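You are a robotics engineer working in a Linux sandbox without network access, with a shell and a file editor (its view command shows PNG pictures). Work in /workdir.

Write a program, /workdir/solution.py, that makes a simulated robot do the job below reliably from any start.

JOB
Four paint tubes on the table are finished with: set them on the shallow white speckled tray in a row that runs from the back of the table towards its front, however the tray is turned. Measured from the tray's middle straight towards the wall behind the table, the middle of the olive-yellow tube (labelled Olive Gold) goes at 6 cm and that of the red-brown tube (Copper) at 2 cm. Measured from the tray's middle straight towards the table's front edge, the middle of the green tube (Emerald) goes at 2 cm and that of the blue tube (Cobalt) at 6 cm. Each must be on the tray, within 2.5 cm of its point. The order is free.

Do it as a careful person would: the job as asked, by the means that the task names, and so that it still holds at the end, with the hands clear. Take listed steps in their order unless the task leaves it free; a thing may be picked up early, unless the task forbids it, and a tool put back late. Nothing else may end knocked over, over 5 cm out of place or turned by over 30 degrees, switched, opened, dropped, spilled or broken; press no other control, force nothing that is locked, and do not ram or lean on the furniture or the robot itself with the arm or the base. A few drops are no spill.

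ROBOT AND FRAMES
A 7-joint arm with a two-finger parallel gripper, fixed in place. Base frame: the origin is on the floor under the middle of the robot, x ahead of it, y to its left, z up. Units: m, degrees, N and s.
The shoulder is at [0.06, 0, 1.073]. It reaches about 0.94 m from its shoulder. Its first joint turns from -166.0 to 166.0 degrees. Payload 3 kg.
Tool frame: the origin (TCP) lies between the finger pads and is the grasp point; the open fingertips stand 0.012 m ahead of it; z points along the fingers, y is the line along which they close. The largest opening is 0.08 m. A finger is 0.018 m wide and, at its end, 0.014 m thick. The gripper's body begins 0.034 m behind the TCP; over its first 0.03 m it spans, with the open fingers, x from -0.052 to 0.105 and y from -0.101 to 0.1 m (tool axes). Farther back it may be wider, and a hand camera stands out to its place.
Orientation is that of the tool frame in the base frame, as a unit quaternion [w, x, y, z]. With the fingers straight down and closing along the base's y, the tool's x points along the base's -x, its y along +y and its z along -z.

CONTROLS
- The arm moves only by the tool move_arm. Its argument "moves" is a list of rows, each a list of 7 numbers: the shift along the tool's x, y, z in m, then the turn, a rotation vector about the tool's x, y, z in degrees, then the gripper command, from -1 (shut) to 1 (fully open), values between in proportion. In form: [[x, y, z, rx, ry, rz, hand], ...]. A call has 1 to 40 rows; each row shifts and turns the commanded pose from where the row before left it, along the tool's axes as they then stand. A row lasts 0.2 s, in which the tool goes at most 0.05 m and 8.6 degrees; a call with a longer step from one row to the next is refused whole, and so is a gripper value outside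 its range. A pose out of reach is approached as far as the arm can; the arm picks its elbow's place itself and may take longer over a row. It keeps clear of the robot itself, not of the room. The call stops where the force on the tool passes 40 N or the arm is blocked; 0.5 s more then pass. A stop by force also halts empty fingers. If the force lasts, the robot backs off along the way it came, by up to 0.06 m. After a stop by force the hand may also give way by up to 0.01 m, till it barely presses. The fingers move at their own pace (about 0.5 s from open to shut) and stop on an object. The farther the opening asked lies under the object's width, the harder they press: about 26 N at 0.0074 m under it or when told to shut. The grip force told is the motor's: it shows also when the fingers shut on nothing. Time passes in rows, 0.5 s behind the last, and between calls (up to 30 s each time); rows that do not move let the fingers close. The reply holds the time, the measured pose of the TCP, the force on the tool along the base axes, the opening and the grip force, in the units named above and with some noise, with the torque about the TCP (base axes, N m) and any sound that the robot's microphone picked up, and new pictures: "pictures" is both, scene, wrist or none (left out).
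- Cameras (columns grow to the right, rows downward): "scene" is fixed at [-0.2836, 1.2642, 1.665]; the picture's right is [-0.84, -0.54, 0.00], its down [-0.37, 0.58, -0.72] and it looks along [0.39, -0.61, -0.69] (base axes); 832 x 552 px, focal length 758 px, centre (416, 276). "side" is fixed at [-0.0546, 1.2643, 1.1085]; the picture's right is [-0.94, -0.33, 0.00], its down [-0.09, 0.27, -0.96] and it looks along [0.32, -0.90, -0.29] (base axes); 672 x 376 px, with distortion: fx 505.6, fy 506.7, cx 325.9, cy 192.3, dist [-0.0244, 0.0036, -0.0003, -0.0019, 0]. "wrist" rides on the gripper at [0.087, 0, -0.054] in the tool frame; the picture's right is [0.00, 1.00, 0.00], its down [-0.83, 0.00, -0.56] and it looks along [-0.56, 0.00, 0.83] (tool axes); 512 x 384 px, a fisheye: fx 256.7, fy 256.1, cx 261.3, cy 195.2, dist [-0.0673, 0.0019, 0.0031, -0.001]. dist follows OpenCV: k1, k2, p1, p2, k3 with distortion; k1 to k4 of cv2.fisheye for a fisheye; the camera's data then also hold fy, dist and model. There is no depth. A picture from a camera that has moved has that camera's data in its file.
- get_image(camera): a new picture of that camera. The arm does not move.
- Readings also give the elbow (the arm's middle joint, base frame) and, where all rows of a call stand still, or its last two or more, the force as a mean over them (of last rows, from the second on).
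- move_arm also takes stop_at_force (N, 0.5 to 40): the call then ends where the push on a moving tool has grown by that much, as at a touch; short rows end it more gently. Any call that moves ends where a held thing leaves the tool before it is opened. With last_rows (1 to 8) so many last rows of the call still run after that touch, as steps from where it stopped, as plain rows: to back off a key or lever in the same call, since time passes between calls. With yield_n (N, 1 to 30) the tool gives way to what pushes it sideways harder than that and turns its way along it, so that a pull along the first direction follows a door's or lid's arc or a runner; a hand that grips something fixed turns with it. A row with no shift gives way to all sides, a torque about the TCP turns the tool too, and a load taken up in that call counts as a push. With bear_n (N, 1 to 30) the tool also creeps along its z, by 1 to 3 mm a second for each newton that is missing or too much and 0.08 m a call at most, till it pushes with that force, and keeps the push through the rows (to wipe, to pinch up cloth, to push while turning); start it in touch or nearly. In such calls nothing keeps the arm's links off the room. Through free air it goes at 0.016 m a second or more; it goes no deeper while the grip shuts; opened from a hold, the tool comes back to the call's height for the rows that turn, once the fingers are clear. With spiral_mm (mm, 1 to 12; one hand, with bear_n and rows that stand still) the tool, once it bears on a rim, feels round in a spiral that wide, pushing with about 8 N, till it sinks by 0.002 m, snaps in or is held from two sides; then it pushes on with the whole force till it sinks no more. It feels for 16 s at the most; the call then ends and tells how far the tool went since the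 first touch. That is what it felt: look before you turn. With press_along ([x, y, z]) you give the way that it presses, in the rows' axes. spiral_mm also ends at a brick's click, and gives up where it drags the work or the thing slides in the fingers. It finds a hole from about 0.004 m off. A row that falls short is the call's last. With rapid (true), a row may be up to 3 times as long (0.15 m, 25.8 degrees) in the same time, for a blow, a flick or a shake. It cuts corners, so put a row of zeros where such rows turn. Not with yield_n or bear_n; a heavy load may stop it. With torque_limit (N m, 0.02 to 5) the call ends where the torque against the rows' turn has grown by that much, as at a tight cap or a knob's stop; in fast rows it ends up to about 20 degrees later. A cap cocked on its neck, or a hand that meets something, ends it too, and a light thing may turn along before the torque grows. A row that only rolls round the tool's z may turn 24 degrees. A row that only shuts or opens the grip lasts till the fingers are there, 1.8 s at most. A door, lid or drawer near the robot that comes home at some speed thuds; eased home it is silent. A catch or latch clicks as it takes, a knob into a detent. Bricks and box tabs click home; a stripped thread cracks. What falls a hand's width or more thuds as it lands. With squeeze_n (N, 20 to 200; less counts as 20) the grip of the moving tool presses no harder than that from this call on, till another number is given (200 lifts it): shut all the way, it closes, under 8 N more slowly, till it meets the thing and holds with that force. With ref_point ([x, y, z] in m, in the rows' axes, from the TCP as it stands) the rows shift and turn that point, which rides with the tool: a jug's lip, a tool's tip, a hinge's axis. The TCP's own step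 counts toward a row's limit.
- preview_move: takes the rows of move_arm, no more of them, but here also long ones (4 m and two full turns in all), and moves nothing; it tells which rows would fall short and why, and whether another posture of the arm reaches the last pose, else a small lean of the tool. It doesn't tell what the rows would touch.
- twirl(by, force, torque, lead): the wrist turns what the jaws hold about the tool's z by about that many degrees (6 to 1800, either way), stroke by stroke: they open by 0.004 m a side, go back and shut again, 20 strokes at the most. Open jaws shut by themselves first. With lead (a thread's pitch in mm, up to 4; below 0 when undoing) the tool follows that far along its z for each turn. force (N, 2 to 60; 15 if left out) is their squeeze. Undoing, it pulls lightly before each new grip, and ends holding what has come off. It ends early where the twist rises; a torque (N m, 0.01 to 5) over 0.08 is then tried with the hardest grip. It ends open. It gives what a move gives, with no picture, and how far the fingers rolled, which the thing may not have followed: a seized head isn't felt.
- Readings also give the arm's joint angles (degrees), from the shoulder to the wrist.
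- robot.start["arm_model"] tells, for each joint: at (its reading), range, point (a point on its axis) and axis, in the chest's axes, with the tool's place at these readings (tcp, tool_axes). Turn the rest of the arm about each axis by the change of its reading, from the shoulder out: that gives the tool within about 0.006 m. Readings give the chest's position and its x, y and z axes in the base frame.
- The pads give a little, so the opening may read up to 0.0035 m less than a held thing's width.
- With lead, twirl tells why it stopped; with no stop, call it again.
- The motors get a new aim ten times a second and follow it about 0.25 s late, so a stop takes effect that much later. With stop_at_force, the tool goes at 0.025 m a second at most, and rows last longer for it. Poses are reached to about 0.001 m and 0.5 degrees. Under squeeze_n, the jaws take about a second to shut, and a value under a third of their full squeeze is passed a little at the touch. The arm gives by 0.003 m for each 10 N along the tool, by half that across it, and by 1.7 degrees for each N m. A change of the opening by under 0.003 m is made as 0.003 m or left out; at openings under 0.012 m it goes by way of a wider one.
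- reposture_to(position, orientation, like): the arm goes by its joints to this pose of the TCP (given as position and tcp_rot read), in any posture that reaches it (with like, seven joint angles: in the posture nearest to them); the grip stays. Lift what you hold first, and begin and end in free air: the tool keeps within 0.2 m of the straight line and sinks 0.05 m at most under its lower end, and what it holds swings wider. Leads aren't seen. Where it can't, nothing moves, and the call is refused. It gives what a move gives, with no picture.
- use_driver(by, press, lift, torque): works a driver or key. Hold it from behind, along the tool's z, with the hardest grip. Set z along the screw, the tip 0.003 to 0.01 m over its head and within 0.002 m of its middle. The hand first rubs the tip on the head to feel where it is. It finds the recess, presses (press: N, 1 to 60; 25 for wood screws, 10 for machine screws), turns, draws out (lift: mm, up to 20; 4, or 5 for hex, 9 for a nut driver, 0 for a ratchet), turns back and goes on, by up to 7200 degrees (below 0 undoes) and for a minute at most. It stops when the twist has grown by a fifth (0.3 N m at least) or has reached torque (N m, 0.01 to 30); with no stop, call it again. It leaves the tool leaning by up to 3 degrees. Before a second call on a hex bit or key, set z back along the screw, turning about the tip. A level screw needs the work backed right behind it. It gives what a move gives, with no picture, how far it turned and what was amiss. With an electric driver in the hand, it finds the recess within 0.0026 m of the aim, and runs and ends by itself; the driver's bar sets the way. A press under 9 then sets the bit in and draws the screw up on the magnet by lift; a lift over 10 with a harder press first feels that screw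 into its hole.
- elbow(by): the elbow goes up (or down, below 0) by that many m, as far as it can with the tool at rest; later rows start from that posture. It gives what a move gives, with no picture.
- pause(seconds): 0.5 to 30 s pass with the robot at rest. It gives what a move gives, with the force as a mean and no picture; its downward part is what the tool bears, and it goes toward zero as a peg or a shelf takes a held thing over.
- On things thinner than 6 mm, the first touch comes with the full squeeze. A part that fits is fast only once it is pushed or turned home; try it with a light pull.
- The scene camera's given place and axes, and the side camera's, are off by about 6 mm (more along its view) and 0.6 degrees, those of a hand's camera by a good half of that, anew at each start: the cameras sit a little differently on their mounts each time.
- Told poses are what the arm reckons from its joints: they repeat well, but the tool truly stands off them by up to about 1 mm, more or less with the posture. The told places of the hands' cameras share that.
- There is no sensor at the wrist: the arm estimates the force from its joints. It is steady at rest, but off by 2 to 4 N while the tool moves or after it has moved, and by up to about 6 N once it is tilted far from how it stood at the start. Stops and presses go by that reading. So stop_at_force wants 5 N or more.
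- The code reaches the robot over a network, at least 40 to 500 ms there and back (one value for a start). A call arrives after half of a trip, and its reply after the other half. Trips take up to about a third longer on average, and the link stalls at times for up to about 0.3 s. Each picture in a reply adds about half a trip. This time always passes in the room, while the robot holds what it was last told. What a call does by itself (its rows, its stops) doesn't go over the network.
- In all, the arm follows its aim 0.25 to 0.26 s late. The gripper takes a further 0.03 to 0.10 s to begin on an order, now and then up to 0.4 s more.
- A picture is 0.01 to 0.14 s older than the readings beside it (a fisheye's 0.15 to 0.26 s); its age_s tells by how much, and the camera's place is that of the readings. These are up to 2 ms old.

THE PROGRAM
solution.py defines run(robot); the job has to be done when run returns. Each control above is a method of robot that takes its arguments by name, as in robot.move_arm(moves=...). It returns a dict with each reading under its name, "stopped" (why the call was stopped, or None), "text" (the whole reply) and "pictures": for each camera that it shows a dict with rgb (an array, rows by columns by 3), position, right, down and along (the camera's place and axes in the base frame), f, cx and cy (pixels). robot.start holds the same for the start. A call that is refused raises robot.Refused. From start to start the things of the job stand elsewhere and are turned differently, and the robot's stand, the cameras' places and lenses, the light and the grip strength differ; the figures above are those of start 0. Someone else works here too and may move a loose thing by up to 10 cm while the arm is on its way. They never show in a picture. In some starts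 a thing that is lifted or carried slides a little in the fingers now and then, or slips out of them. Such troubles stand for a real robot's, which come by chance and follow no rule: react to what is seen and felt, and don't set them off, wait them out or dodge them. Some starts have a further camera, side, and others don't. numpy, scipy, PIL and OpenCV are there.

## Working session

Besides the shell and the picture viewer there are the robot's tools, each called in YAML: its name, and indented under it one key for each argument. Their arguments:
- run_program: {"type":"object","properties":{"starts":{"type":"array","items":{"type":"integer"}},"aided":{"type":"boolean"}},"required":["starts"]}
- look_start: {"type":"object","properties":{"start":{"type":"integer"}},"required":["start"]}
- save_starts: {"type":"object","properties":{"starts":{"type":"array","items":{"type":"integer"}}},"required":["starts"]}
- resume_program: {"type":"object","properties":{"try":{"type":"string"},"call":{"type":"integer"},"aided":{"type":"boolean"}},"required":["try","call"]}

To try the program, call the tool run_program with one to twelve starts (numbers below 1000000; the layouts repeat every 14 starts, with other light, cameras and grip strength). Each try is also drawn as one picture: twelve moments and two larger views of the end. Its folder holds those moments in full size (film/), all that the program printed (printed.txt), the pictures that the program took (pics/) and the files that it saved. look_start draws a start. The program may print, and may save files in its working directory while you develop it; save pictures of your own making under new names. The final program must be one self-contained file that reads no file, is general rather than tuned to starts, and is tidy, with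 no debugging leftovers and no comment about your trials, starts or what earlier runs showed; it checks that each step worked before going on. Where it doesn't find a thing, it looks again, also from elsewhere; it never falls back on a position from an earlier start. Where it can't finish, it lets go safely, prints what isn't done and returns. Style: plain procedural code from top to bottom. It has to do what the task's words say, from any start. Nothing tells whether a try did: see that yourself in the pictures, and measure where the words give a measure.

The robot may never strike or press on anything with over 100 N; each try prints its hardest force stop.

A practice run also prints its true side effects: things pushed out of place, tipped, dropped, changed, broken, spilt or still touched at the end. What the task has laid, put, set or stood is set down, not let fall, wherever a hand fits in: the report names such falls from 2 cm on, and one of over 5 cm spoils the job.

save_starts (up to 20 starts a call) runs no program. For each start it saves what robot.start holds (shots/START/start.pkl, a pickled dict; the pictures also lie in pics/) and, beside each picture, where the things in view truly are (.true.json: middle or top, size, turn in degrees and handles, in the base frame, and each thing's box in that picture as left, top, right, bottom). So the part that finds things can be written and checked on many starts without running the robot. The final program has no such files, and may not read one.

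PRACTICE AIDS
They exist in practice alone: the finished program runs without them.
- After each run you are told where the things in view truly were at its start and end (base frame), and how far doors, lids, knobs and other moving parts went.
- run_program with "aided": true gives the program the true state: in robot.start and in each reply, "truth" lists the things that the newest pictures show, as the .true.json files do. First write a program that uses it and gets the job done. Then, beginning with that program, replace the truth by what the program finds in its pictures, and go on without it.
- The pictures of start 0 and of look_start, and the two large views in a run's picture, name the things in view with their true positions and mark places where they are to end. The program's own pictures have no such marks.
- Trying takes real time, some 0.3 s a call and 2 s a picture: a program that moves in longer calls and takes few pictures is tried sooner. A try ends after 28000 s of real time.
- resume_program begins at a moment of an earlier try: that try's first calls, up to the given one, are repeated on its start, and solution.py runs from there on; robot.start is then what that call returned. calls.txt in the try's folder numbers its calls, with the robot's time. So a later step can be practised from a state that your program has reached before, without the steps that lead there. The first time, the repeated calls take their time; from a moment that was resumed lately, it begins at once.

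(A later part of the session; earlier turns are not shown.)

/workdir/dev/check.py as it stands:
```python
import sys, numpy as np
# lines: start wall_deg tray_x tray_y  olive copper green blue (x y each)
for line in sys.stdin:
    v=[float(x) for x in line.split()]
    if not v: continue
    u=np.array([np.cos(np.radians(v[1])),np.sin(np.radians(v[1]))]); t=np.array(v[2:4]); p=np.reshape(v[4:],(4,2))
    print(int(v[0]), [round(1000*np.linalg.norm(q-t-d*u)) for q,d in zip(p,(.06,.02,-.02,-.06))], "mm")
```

View /workdir/runs/025_start2165/film.png

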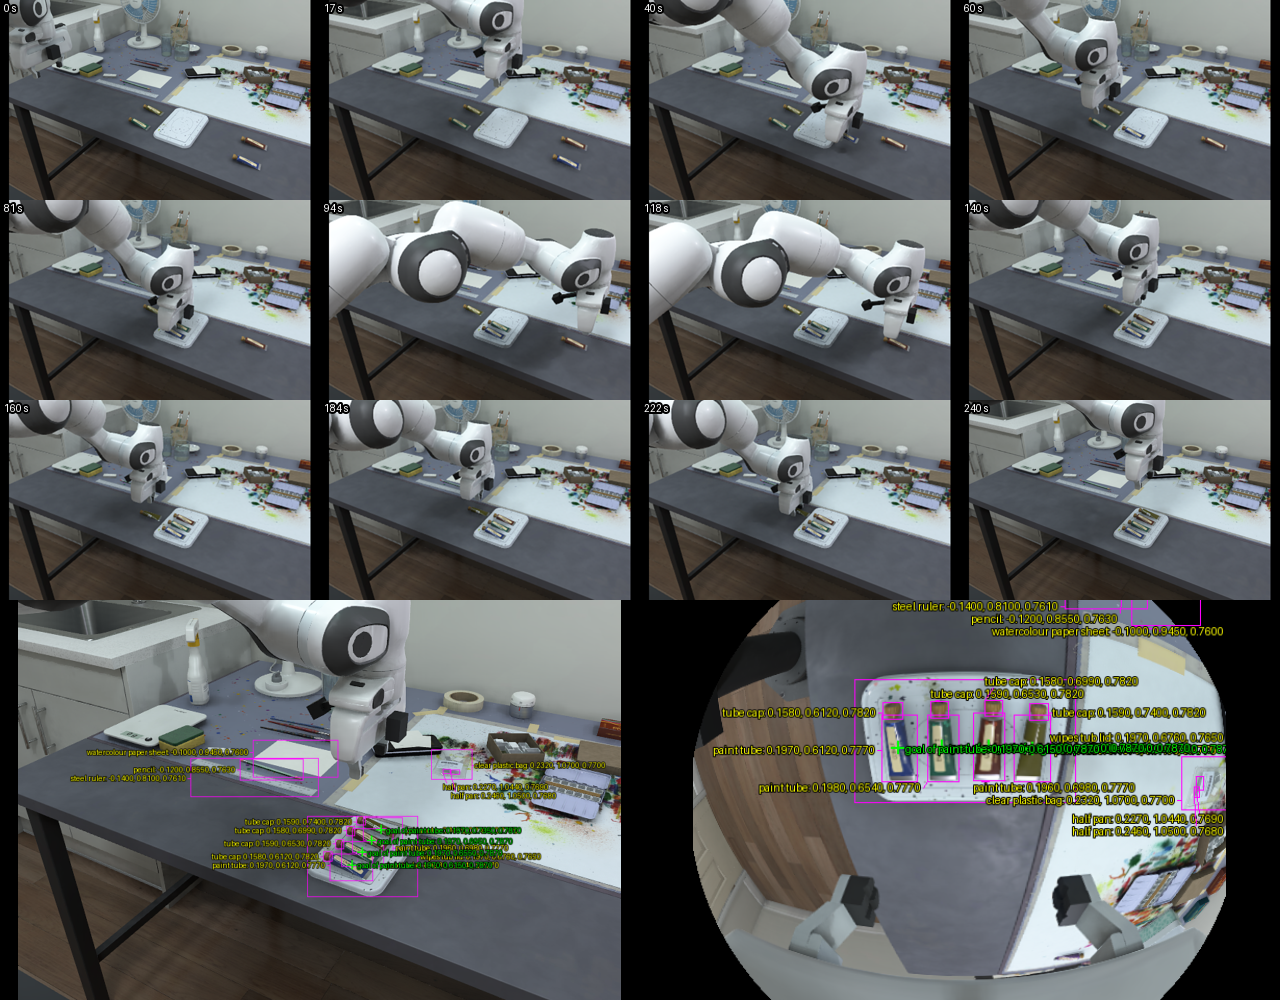

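run_program:
  starts: [8414,31447,68092,145603,209871,284530,371119,468202,590377,712846,845061,963928]

```text
start 8414: the program ran to its end; ended at 130 s after 65 calls; force stops 0; side effects: none; picture: runs/026_start8414/film.png
truly, at the start (base frame, m): paint tube middle [0.011, 0.71, 0.767], turned 90.0 degrees; wipes tub lid middle [0.261, 0.633, 0.765], turned 0.0 degrees; paint tube middle [0.392, 0.703, 0.767], turned 93.0 degrees; paint tube middle [0.011, 0.61, 0.767], turned 90.0 degrees; paint tube middle [0.392, 0.606, 0.767], turned 94.0 degrees; tube cap middle [-0.027, 0.61, 0.772], turned 90.0 degrees; tube cap middle [0.354, 0.603, 0.772], turned 94.0 degrees; tube cap middle [-0.027, 0.71, 0.772], turned 90.0 degrees
truly, at the end (base frame, m): paint tube middle [0.262, 0.7, 0.777], turned 90.0 degrees; wipes tub lid middle [0.261, 0.633, 0.765], turned 0.0 degrees; paint tube middle [0.261, 0.658, 0.777], turned 92.0 degrees; paint tube middle [0.261, 0.615, 0.777], turned 91.0 degrees; paint tube middle [0.261, 0.571, 0.777], turned 91.0 degrees; tube cap middle [0.223, 0.615, 0.782], turned 91.0 degrees; tube cap middle [0.222, 0.657, 0.782], turned 92.0 degrees; tube cap middle [0.223, 0.7, 0.782], turned 90.0 degrees; tube cap middle [0.223, 0.57, 0.782], turned 91.0 degrees; mixing flap middle [0.431, 1.009, 0.773], turned to 184.0 degrees (shut 0.0, open 184.0)
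truly, parts that move: mixing flap turns from 0 (shut) to 184 (open) degrees: 184 at the start, 184 to 184 on the way, 184 at the end; paper tin lid turns from 0 (shut) to 150 (open) degrees: -0 at the start, -0 to -0 on the way, -0 at the end
Done: all four tubes lie in their places on the tray.

start 31447: the program ran to its end; ended at 183 s after 97 calls; force stops 0; side effects: none; picture: runs/026_start31447/film.png
truly, at the start (base frame, m): paint tube middle [0.011, 0.66, 0.767], turned 90.0 degrees; wipes tub lid middle [0.238, 0.58, 0.765], turned 0.0 degrees; paint tube middle [0.392, 0.653, 0.767], turned 93.0 degrees; paint tube middle [0.011, 0.56, 0.767], turned 90.0 degrees; paint tube middle [0.392, 0.556, 0.767], turned 94.0 degrees; tube cap middle [-0.027, 0.56, 0.772], turned 90.0 degrees; tube cap middle [-0.027, 0.66, 0.772], turned 90.0 degrees; tube cap middle [0.354, 0.553, 0.772], turned 94.0 degrees; tube cap middle [0.354, 0.651, 0.772], turned 93.0 degrees
truly, at the end (base frame, m): paint tube middle [0.239, 0.646, 0.777], turned -91.0 degrees; wipes tub lid middle [0.238, 0.582, 0.765], turned 0.0 degrees; paint tube middle [0.239, 0.602, 0.777], turned 89.0 degrees; paint tube middle [0.241, 0.56, 0.777], turned 90.0 degrees; paint tube middle [0.238, 0.516, 0.777], turned 90.0 degrees; tube cap middle [0.202, 0.56, 0.782], turned 90.0 degrees; tube cap middle [0.2, 0.603, 0.782], turned 89.0 degrees; tube cap middle [0.2, 0.516, 0.782], turned 90.0 degrees; tube cap middle [0.2, 0.647, 0.782], turned -91.0 degrees
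truly, parts that move: mixing flap turns from 0 (shut) to 184 (open) degrees: 184 at the start, 184 to 184 on the way, 184 at the end; paper tin lid turns from 0 (shut) to 150 (open) degrees: -0 at the start, -0 to -0 on the way, -0 at the end
The olive-yellow tube slipped out of the fingers.
The olive-yellow tube slipped out of the fingers.
Done: all four tubes lie in their places on the tray.

start 68092: the program ran to its end; ended at 167 s after 79 calls; force stops 0; side effects: none; picture: runs/026_start68092/film.png
truly, at the start (base frame, m): paint tube middle [0.011, 0.71, 0.767], turned 90.0 degrees; wipes tub lid middle [0.159, 0.679, 0.765], turned 0.0 degrees; paint tube middle [0.392, 0.703, 0.767], turned 93.0 degrees; paint tube middle [0.011, 0.61, 0.767], turned 90.0 degrees; paint tube middle [0.392, 0.606, 0.767], turned 94.0 degrees; tube cap middle [-0.027, 0.61, 0.772], turned 90.0 degrees
truly, at the end (base frame, m): paint tube middle [0.159, 0.743, 0.777], turned 90.0 degrees; wipes tub lid middle [0.159, 0.679, 0.765], turned 0.0 degrees; paint tube middle [0.159, 0.7, 0.777], turned 89.0 degrees; paint tube middle [0.159, 0.656, 0.777], turned 89.0 degrees; paint tube middle [0.158, 0.614, 0.777], turned 89.0 degrees; tube cap middle [0.121, 0.657, 0.782], turned 89.0 degrees; tube cap middle [0.12, 0.701, 0.782], turned 89.0 degrees; tube cap middle [0.12, 0.615, 0.782], turned 89.0 degrees; tube cap middle [0.12, 0.744, 0.782], turned 90.0 degrees; half pan middle [0.177, 1.044, 0.769], turned 10.0 degrees; half pan middle [0.196, 1.05, 0.768], turned -2.0 degrees; steel ruler middle [-0.19, 0.81, 0.761], turned 2.0 degrees; pencil middle [-0.17, 0.855, 0.763], turned -3.0 degrees; clear plastic bag middle [0.182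, 1.07, 0.77]; half pan middle [0.166, 1.087, 0.769], turned 30.0 degrees
truly, parts that move: mixing flap turns from 0 (shut) to 184 (open) degrees: 184 at the start, 184 to 184 on the way, 184 at the end
Done: all four tubes lie in their places on the tray.

start 145603: the program ran to its end; ended at 134 s after 70 calls; force stops 0; side effects: none; picture: runs/026_start145603/film.png
truly, at the start (base frame, m): paint tube middle [0.011, 0.66, 0.767], turned 90.0 degrees; wipes tub lid middle [0.238, 0.58, 0.765], turned 0.0 degrees; paint tube middle [0.392, 0.653, 0.767], turned 93.0 degrees; paint tube middle [0.011, 0.56, 0.767], turned 90.0 degrees; paint tube middle [0.392, 0.556, 0.767], turned 94.0 degrees; tube cap middle [-0.027, 0.56, 0.772], turned 90.0 degrees; tube cap middle [-0.027, 0.66, 0.772], turned 90.0 degrees; steel ruler middle [-0.19, 0.76, 0.761], turned 2.0 degrees; tube cap middle [0.354, 0.553, 0.772], turned 94.0 degrees; pencil middle [-0.17, 0.805, 0.763], turned -3.0 degrees; tube cap middle [0.354, 0.651, 0.772], turned 93.0 degrees
truly, at the end (base frame, m): paint tube middle [0.238, 0.646, 0.777], turned 90.0 degrees; wipes tub lid middle [0.238, 0.58, 0.765], turned 0.0 degrees; paint tube middle [0.238, 0.603, 0.777], turned 91.0 degrees; paint tube middle [0.238, 0.56, 0.777], turned 91.0 degrees; paint tube middle [0.236, 0.516, 0.777], turned 91.0 degrees; tube cap middle [0.199, 0.559, 0.782], turned 91.0 degrees; tube cap middle [0.199, 0.602, 0.782], turned 91.0 degrees; tube cap middle [0.199, 0.646, 0.782], turned 90.0 degrees; tube cap middle [0.198, 0.516, 0.782], turned 91.0 degrees
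truly, parts that move: mixing flap turns from 0 (shut) to 184 (open) degrees: 184 at the start, 184 to 184 on the way, 184 at the end
Done: all four tubes lie in their places on the tray.

start 209871: the program ran to its end; ended at 138 s after 65 calls; force stops 0; side effects: none; picture: runs/026_start209871/film.png
truly, at the start (base frame, m): paint tube middle [0.404, 0.459, 0.767], turned 45.0 degrees; wipes tub lid middle [0.546, 0.257, 0.765], turned -45.0 degrees; paint tube middle [0.668, 0.185, 0.767], turned 48.0 degrees; paint tube middle [0.333, 0.388, 0.767], turned 45.0 degrees; paint tube middle [0.6, 0.116, 0.767], turned 50.0 degrees; tube cap middle [0.306, 0.415, 0.772], turned 45.0 degrees; tube cap middle [0.376, 0.486, 0.772], turned 45.0 degrees; steel ruler middle [0.332, 0.672, 0.761], turned -43.0 degrees; pencil middle [0.378, 0.689, 0.763], turned -48.0 degrees
truly, at the end (base frame, m): paint tube middle [0.592, 0.304, 0.777], turned 46.0 degrees; wipes tub lid middle [0.547, 0.257, 0.765], turned -45.0 degrees; paint tube middle [0.562, 0.274, 0.777], turned 46.0 degrees; paint tube middle [0.532, 0.244, 0.777], turned 46.0 degrees; paint tube middle [0.5, 0.213, 0.777], turned 46.0 degrees; tube cap middle [0.505, 0.271, 0.782], turned 46.0 degrees; tube cap middle [0.535, 0.301, 0.782], turned 46.0 degrees; tube cap middle [0.564, 0.331, 0.782], turned 46.0 degrees; tube cap middle [0.473, 0.239, 0.782], turned 46.0 degrees; mixing flap middle [0.912, 0.374, 0.773], turned to 184.0 degrees (shut 0.0, open 184.0); half pan middle [0.757, 0.578, 0.769], turned -35.0 degrees; half pan middle [0.775, 0.569, 0.768], turned -47.0 degrees; clear plastic bag middle [0.779, 0.593, 0.77]; half pan middle [0.914, 0.444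, 0.77], turned -48.0 degrees
truly, parts that move: mixing flap turns from 0 (shut) to 184 (open) degrees: 184 at the start, 184 to 184 on the way, 184 at the end
Done: all four tubes lie in their places on the tray.

start 284530: the program ran to its end; ended at 139 s after 65 calls; force stops 0; side effects: none; picture: runs/026_start284530/film.png
truly, at the start (base frame, m): paint tube middle [0.404, 0.459, 0.767], turned 45.0 degrees; wipes tub lid middle [0.501, 0.196, 0.765], turned -45.0 degrees; paint tube middle [0.668, 0.185, 0.767], turned 48.0 degrees; paint tube middle [0.333, 0.388, 0.767], turned 45.0 degrees; paint tube middle [0.6, 0.116, 0.767], turned 50.0 degrees; tube cap middle [0.571, 0.141, 0.772], turned 50.0 degrees; tube cap middle [0.64, 0.21, 0.772], turned 48.0 degrees; tube cap middle [0.306, 0.415, 0.772], turned 45.0 degrees
truly, at the end (base frame, m): paint tube middle [0.548, 0.243, 0.777], turned 45.0 degrees; wipes tub lid middle [0.501, 0.196, 0.765], turned -45.0 degrees; paint tube middle [0.516, 0.213, 0.777], turned 46.0 degrees; paint tube middle [0.487, 0.182, 0.777], turned 47.0 degrees; paint tube middle [0.457, 0.152, 0.777], turned 47.0 degrees; tube cap middle [0.489, 0.239, 0.782], turned 46.0 degrees; tube cap middle [0.459, 0.209, 0.782], turned 47.0 degrees; tube cap middle [0.521, 0.27, 0.782], turned 45.0 degrees; tube cap middle [0.429, 0.178, 0.782], turned 47.0 degrees
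truly, parts that move: mixing flap turns from 0 (shut) to 184 (open) degrees: 184 at the start, 184 to 184 on the way, 184 at the end; paper tin lid turns from 0 (shut) to 150 (open) degrees: -0 at the start, -0 to -0 on the way, -0 at the end
Done: all four tubes lie in their places on the tray.

start 371119: the program ran to its end; ended at 144 s after 74 calls; force stops 0; side effects: none; picture: runs/026_start371119/film.png
truly, at the start (base frame, m): paint tube middle [0.011, 0.71, 0.767], turned 90.0 degrees; wipes tub lid middle [0.214, 0.704, 0.766], turned 0.0 degrees; paint tube middle [0.392, 0.703, 0.767], turned 93.0 degrees; paint tube middle [0.011, 0.61, 0.767], turned 90.0 degrees; paint tube middle [0.392, 0.606, 0.767], turned 94.0 degrees; tube cap middle [0.354, 0.603, 0.772], turned 94.0 degrees
truly, at the end (base frame, m): paint tube middle [0.214, 0.767, 0.778], turned 90.0 degrees; wipes tub lid middle [0.214, 0.704, 0.766], turned 0.0 degrees; paint tube middle [0.215, 0.726, 0.778], turned 90.0 degrees; paint tube middle [0.214, 0.682, 0.778], turned 90.0 degrees; paint tube middle [0.213, 0.639, 0.777], turned 90.0 degrees; tube cap middle [0.176, 0.726, 0.783], turned 90.0 degrees; tube cap middle [0.175, 0.682, 0.783], turned 90.0 degrees; tube cap middle [0.175, 0.767, 0.783], turned 90.0 degrees; tube cap middle [0.174, 0.639, 0.782], turned 90.0 degrees; half pan middle [0.177, 1.044, 0.769], turned 10.0 degrees; half pan middle [0.196, 1.05, 0.768], turned -2.0 degrees; half pan middle [0.167, 1.062, 0.768], turned 10.0 degrees; clear plastic bag middle [0.182, 1.07, 0.77]; half pan middle [0.187, 1.07, 0.769], turned 0.0 degrees; mixing flap middle [0.431, 1.009, 0.773], turned to 184.0 degrees (shut 0.0, open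 184.0); half pan middle [0.166, 1.087, 0.769], turned 30.0 degrees
truly, parts that move: mixing flap turns from 0 (shut) to 184 (open) degrees: 184 at the start, 184 to 184 on the way, 184 at the end; paper tin lid turns from 0 (shut) to 150 (open) degrees: -0 at the start, -0 to -0 on the way, -0 at the end
The olive-yellow tube slipped out of the fingers.
Done: all four tubes lie in their places on the tray.

start 468202: the program ran to its end; ended at 164 s after 69 calls; force stops 0; side effects: none; picture: runs/026_start468202/film.png
truly, at the start (base frame, m): paint tube middle [0.011, 0.71, 0.767], turned 90.0 degrees; wipes tub lid middle [0.261, 0.633, 0.765], turned 0.0 degrees; paint tube middle [0.392, 0.703, 0.767], turned 93.0 degrees; paint tube middle [0.011, 0.61, 0.767], turned 90.0 degrees; paint tube middle [0.392, 0.606, 0.767], turned 94.0 degrees; tube cap middle [-0.027, 0.61, 0.772], turned 90.0 degrees; tube cap middle [-0.027, 0.71, 0.772], turned 90.0 degrees; steel ruler middle [-0.19, 0.81, 0.761], turned 2.0 degrees
truly, at the end (base frame, m): paint tube middle [0.263, 0.697, 0.777], turned 91.0 degrees; wipes tub lid middle [0.261, 0.633, 0.765], turned 0.0 degrees; paint tube middle [0.262, 0.654, 0.777], turned 90.0 degrees; paint tube middle [0.258, 0.612, 0.777], turned 90.0 degrees; paint tube middle [0.261, 0.568, 0.777], turned 89.0 degrees; tube cap middle [0.224, 0.654, 0.782], turned 90.0 degrees; tube cap middle [0.22, 0.612, 0.782], turned 90.0 degrees; tube cap middle [0.223, 0.569, 0.782], turned 89.0 degrees; tube cap middle [0.224, 0.697, 0.782], turned 91.0 degrees
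truly, parts that move: mixing flap turns from 0 (shut) to 184 (open) degrees: 184 at the start, 184 to 184 on the way, 184 at the end; paper tin lid turns from 0 (shut) to 150 (open) degrees: -0 at the start, -0 to -0 on the way, -0 at the end
Done: all four tubes lie in their places on the tray.

start 590377: the program ran to its end; ended at 130 s after 65 calls; force stops 0; side effects: none; picture: runs/026_start590377/film.png
truly, at the start (base frame, m): paint tube middle [0.404, 0.459, 0.767], turned 45.0 degrees; wipes tub lid middle [0.547, 0.257, 0.765], turned -45.0 degrees; paint tube middle [0.668, 0.184, 0.767], turned 48.0 degrees; paint tube middle [0.333, 0.388, 0.767], turned 45.0 degrees; paint tube middle [0.6, 0.116, 0.767], turned 49.0 degrees; tube cap middle [0.571, 0.141, 0.772], turned 49.0 degrees; tube cap middle [0.64, 0.21, 0.772], turned 48.0 degrees; tube cap middle [0.306, 0.415, 0.772], turned 45.0 degrees; tube cap middle [0.377, 0.486, 0.772], turned 45.0 degrees
truly, at the end (base frame, m): paint tube middle [0.593, 0.304, 0.777], turned 46.0 degrees; wipes tub lid middle [0.547, 0.257, 0.765], turned -45.0 degrees; paint tube middle [0.562, 0.273, 0.777], turned 45.0 degrees; paint tube middle [0.531, 0.242, 0.777], turned 45.0 degrees; paint tube middle [0.501, 0.213, 0.777], turned 45.0 degrees; tube cap middle [0.535, 0.3, 0.782], turned 45.0 degrees; tube cap middle [0.504, 0.269, 0.782], turned 45.0 degrees; tube cap middle [0.565, 0.33, 0.782], turned 46.0 degrees; tube cap middle [0.474, 0.241, 0.782], turned 45.0 degrees; mixing flap middle [0.913, 0.374, 0.773], turned to 184.0 degrees (shut 0.0, open 184.0); half pan middle [0.758, 0.578, 0.769], turned -35.0 degrees; half pan middle [0.775, 0.568,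 0.768], turned -47.0 degrees; clear plastic bag middle [0.78, 0.593, 0.77]; half pan middle [0.783, 0.59, 0.769], turned -45.0 degrees; half pan middle [0.915, 0.443, 0.77], turned -48.0 degrees
truly, parts that move: mixing flap turns from 0 (shut) to 184 (open) degrees: 184 at the start, 184 to 184 on the way, 184 at the end; paper tin lid turns from 0 (shut) to 150 (open) degrees: -0 at the start, -0 to -0 on the way, -0 at the end
Done: all four tubes lie in their places on the tray.

start 712846: the program ran to its end; ended at 133 s after 68 calls; force stops 0; side effects: none; picture: runs/026_start712846/film.png
truly, at the start (base frame, m): paint tube middle [0.404, 0.459, 0.767], turned 45.0 degrees; wipes tub lid middle [0.501, 0.196, 0.765], turned -45.0 degrees; paint tube middle [0.668, 0.184, 0.767], turned 48.0 degrees; paint tube middle [0.333, 0.388, 0.767], turned 45.0 degrees; paint tube middle [0.6, 0.116, 0.767], turned 49.0 degrees; tube cap middle [0.571, 0.141, 0.772], turned 49.0 degrees; tube cap middle [0.64, 0.21, 0.772], turned 48.0 degrees; tube cap middle [0.306, 0.415, 0.772], turned 45.0 degrees; tube cap middle [0.377, 0.486, 0.772], turned 45.0 degrees
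truly, at the end (base frame, m): paint tube middle [0.548, 0.242, 0.777], turned 45.0 degrees; wipes tub lid middle [0.501, 0.196, 0.765], turned -45.0 degrees; paint tube middle [0.517, 0.211, 0.777], turned 44.0 degrees; paint tube middle [0.486, 0.181, 0.777], turned 45.0 degrees; paint tube middle [0.457, 0.151, 0.777], turned 44.0 degrees; tube cap middle [0.49, 0.238, 0.782], turned 44.0 degrees; tube cap middle [0.459, 0.208, 0.782], turned 45.0 degrees; tube cap middle [0.43, 0.178, 0.782], turned 44.0 degrees; tube cap middle [0.521, 0.269, 0.782], turned 45.0 degrees
truly, parts that move: mixing flap turns from 0 (shut) to 184 (open) degrees: 184 at the start, 184 to 184 on the way, 184 at the end; paper tin lid turns from 0 (shut) to 150 (open) degrees: -0 at the start, -0 to -0 on the way, -0 at the end
Done: all four tubes lie in their places on the tray.

start 845061: the program ran to its end; ended at 171 s after 91 calls; force stops 0; side effects: none; picture: runs/026_start845061/film.png
truly, at the start (base frame, m): paint tube middle [0.011, 0.71, 0.767], turned 90.0 degrees; wipes tub lid middle [0.214, 0.704, 0.766], turned 0.0 degrees; paint tube middle [0.392, 0.703, 0.767], turned 93.0 degrees; paint tube middle [0.011, 0.61, 0.767], turned 90.0 degrees; paint tube middle [0.392, 0.606, 0.767], turned 94.0 degrees; tube cap middle [-0.027, 0.61, 0.772], turned 90.0 degrees; tube cap middle [-0.027, 0.71, 0.772], turned 90.0 degrees; steel ruler middle [-0.19, 0.81, 0.761], turned 2.0 degrees
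truly, at the end (base frame, m): paint tube middle [0.215, 0.77, 0.778], turned 91.0 degrees; wipes tub lid middle [0.214, 0.704, 0.766], turned 0.0 degrees; paint tube middle [0.213, 0.727, 0.778], turned 91.0 degrees; paint tube middle [0.214, 0.682, 0.778], turned 91.0 degrees; paint tube middle [0.218, 0.64, 0.777], turned 90.0 degrees; tube cap middle [0.174, 0.727, 0.783], turned 91.0 degrees; tube cap middle [0.175, 0.681, 0.783], turned 91.0 degrees; tube cap middle [0.177, 0.769, 0.783], turned 91.0 degrees; tube cap middle [0.179, 0.64, 0.782], turned 90.0 degrees; half pan middle [0.177, 1.044, 0.769], turned 10.0 degrees; half pan middle [0.196, 1.05, 0.768], turned -2.0 degrees; clear plastic bag middle [0.182, 1.07, 0.77]; half pan middle [0.187, 1.07, 0.769], turned 0.0 degrees; mixing flap middle [0.431, 1.009, 0.773], turned to 184.0 degrees (shut 0.0, open 184.0); half pan middle [0.166, 1.087, 0.769], turned 30.0 degrees; half pan middle [0.189, 1.093, 0.769], turned -13.0 degrees
truly, parts that move: mixing flap turns from 0 (shut) to 184 (open) degrees: 184 at the start, 184 to 184 on the way, 184 at the end; paper tin lid turns from 0 (shut) to 150 (open) degrees: -0 at the start, -0 to -0 on the way, -0 at the end
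The blue tube slipped out of the fingers.
The blue tube slipped out of the fingers.
The blue tube slipped out of the fingers.
Done: all four tubes lie in their places on the tray.

start 963928: the program ran to its end; ended at 126 s after 68 calls; force stops 0; side effects: none; picture: runs/026_start963928/film.png
truly, at the start (base frame, m): paint tube middle [0.011, 0.71, 0.767], turned 90.0 degrees; wipes tub lid middle [0.261, 0.633, 0.765], turned 0.0 degrees; paint tube middle [0.392, 0.703, 0.767], turned 93.0 degrees; paint tube middle [0.011, 0.61, 0.767], turned 90.0 degrees; paint tube middle [0.392, 0.606, 0.767], turned 94.0 degrees; tube cap middle [-0.027, 0.61, 0.772], turned 90.0 degrees; tube cap middle [-0.027, 0.71, 0.772], turned 90.0 degrees; tube cap middle [0.354, 0.603, 0.772], turned 94.0 degrees; tube cap middle [0.354, 0.701, 0.772], turned 93.0 degrees
truly, at the end (base frame, m): paint tube middle [0.261, 0.698, 0.777], turned 90.0 degrees; wipes tub lid middle [0.261, 0.633, 0.765], turned 0.0 degrees; paint tube middle [0.26, 0.657, 0.777], turned 88.0 degrees; paint tube middle [0.26, 0.613, 0.777], turned 90.0 degrees; paint tube middle [0.259, 0.572, 0.777], turned 90.0 degrees; tube cap middle [0.222, 0.613, 0.782], turned 90.0 degrees; tube cap middle [0.222, 0.658, 0.782], turned 88.0 degrees; tube cap middle [0.223, 0.698, 0.782], turned 90.0 degrees; tube cap middle [0.22, 0.571, 0.782], turned 90.0 degrees; mixing flap middle [0.431, 1.009, 0.773], turned to 184.0 degrees (shut 0.0, open 184.0)
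truly, parts that move: mixing flap turns from 0 (shut) to 184 (open) degrees: 184 at the start, 184 to 184 on the way, 184 at the end
Done: all four tubes lie in their places on the tray.
```

```bash
cd /workdir && python dev/check.py <<'E'
8414 90 .261 .633 .262 .7 .261 .658 .261 .615 .261 .571
31447 90 .238 .582 .239 .646 .239 .602 .241 .56 .238 .516
68092 90 .159 .679 .159 .743 .159 .7 .159 .656 .158 .614
145603 90 .238 .58 .238 .646 .238 .603 .238 .56 .236 .516
209871 45 .547 .257 .592 .304 .562 .274 .532 .244 .5 .213
284530 45 .501 .196 .548 .243 .516 .213 .487 .182 .457 .152
371119 90 .214 .704 .214 .767 .215 .726 .214 .682 .213 .639
468202 90 .261 .633 .263 .697 .262 .654 .258 .612 .261 .568
590377 45 .547 .257 .593 .304 .562 .273 .531 .242 .501 .213
712846 45 .501 .196 .548 .242 .517 .211 .486 .181 .457 .151
845061 90 .214 .704 .215 .77 .213 .727 .214 .682 .218 .64
963928 90 .261 .633 .261 .698 .26 .657 .26 .613 .259 .572
E
echo; for d in runs/024_* runs/025_* runs/026_*; do echo $d $(grep -c slipped $d/printed.txt); done | awk '{n++; if($2>0){t++; s+=$2; if($2>m)m=$2}} END{print n" tries, "t" with slips, "s" slips, most "m}'
cat runs/02[456]_*/printed.txt | sort | uniq -c
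cmp solution.py dev/final.py && cmp solution.py dev/good_v3.py && echo "solution.py is the tested clean build"
grep -nE "open\(|truth|pickle|imwrite|\.save|start [0-9]" solution.py; python -m pyflakes solution.py 2>&1 | head
```

```text
8414 [7, 5, 2, 2] mm
31447 [4, 1, 4, 6] mm
68092 [4, 1, 3, 5] mm
145603 [6, 3, 0, 4] mm
209871 [5, 3, 1, 5] mm
284530 [6, 3, 0, 2] mm
371119 [3, 2, 2, 5] mm
468202 [4, 1, 3, 5] mm
590377 [6, 2, 2, 4] mm
712846 [6, 2, 1, 3] mm
845061 [6, 3, 2, 6] mm
963928 [5, 4, 1, 2] mm

32 tries, 11 with slips, 22 slips, most 4
     32 Done: all four tubes lie in their places on the tray.
      6 The blue tube slipped out of the fingers.
      1 The green tube slipped out of the fingers.
     10 The olive-yellow tube slipped out of the fingers.
      5 The red-brown tube slipped out of the fingers.
solution.py is the tested clean build
python3.13: No module named pyflakes
```

View /workdir/runs/026_start590377/film.png

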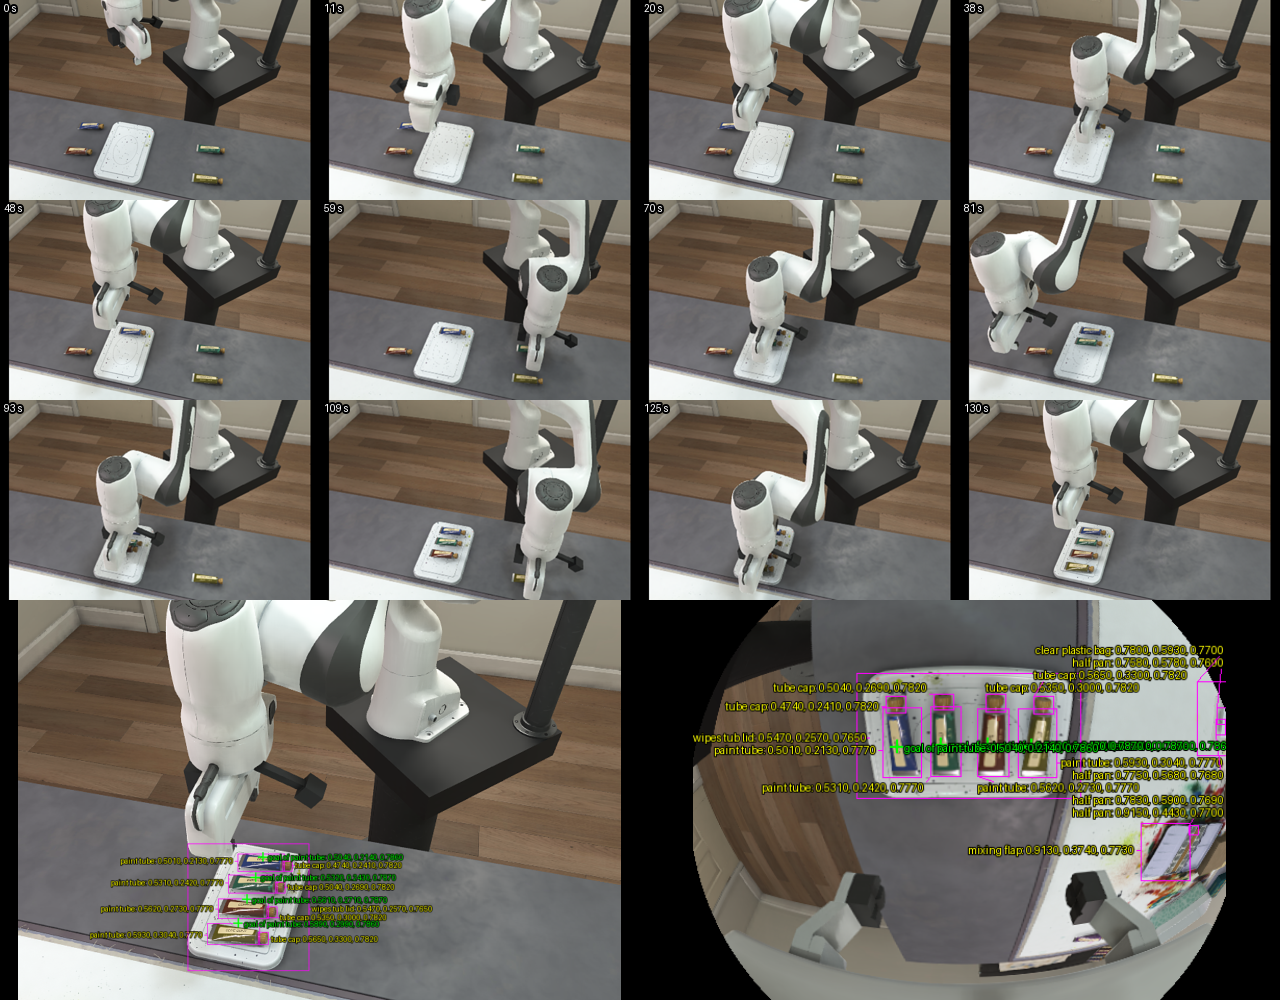

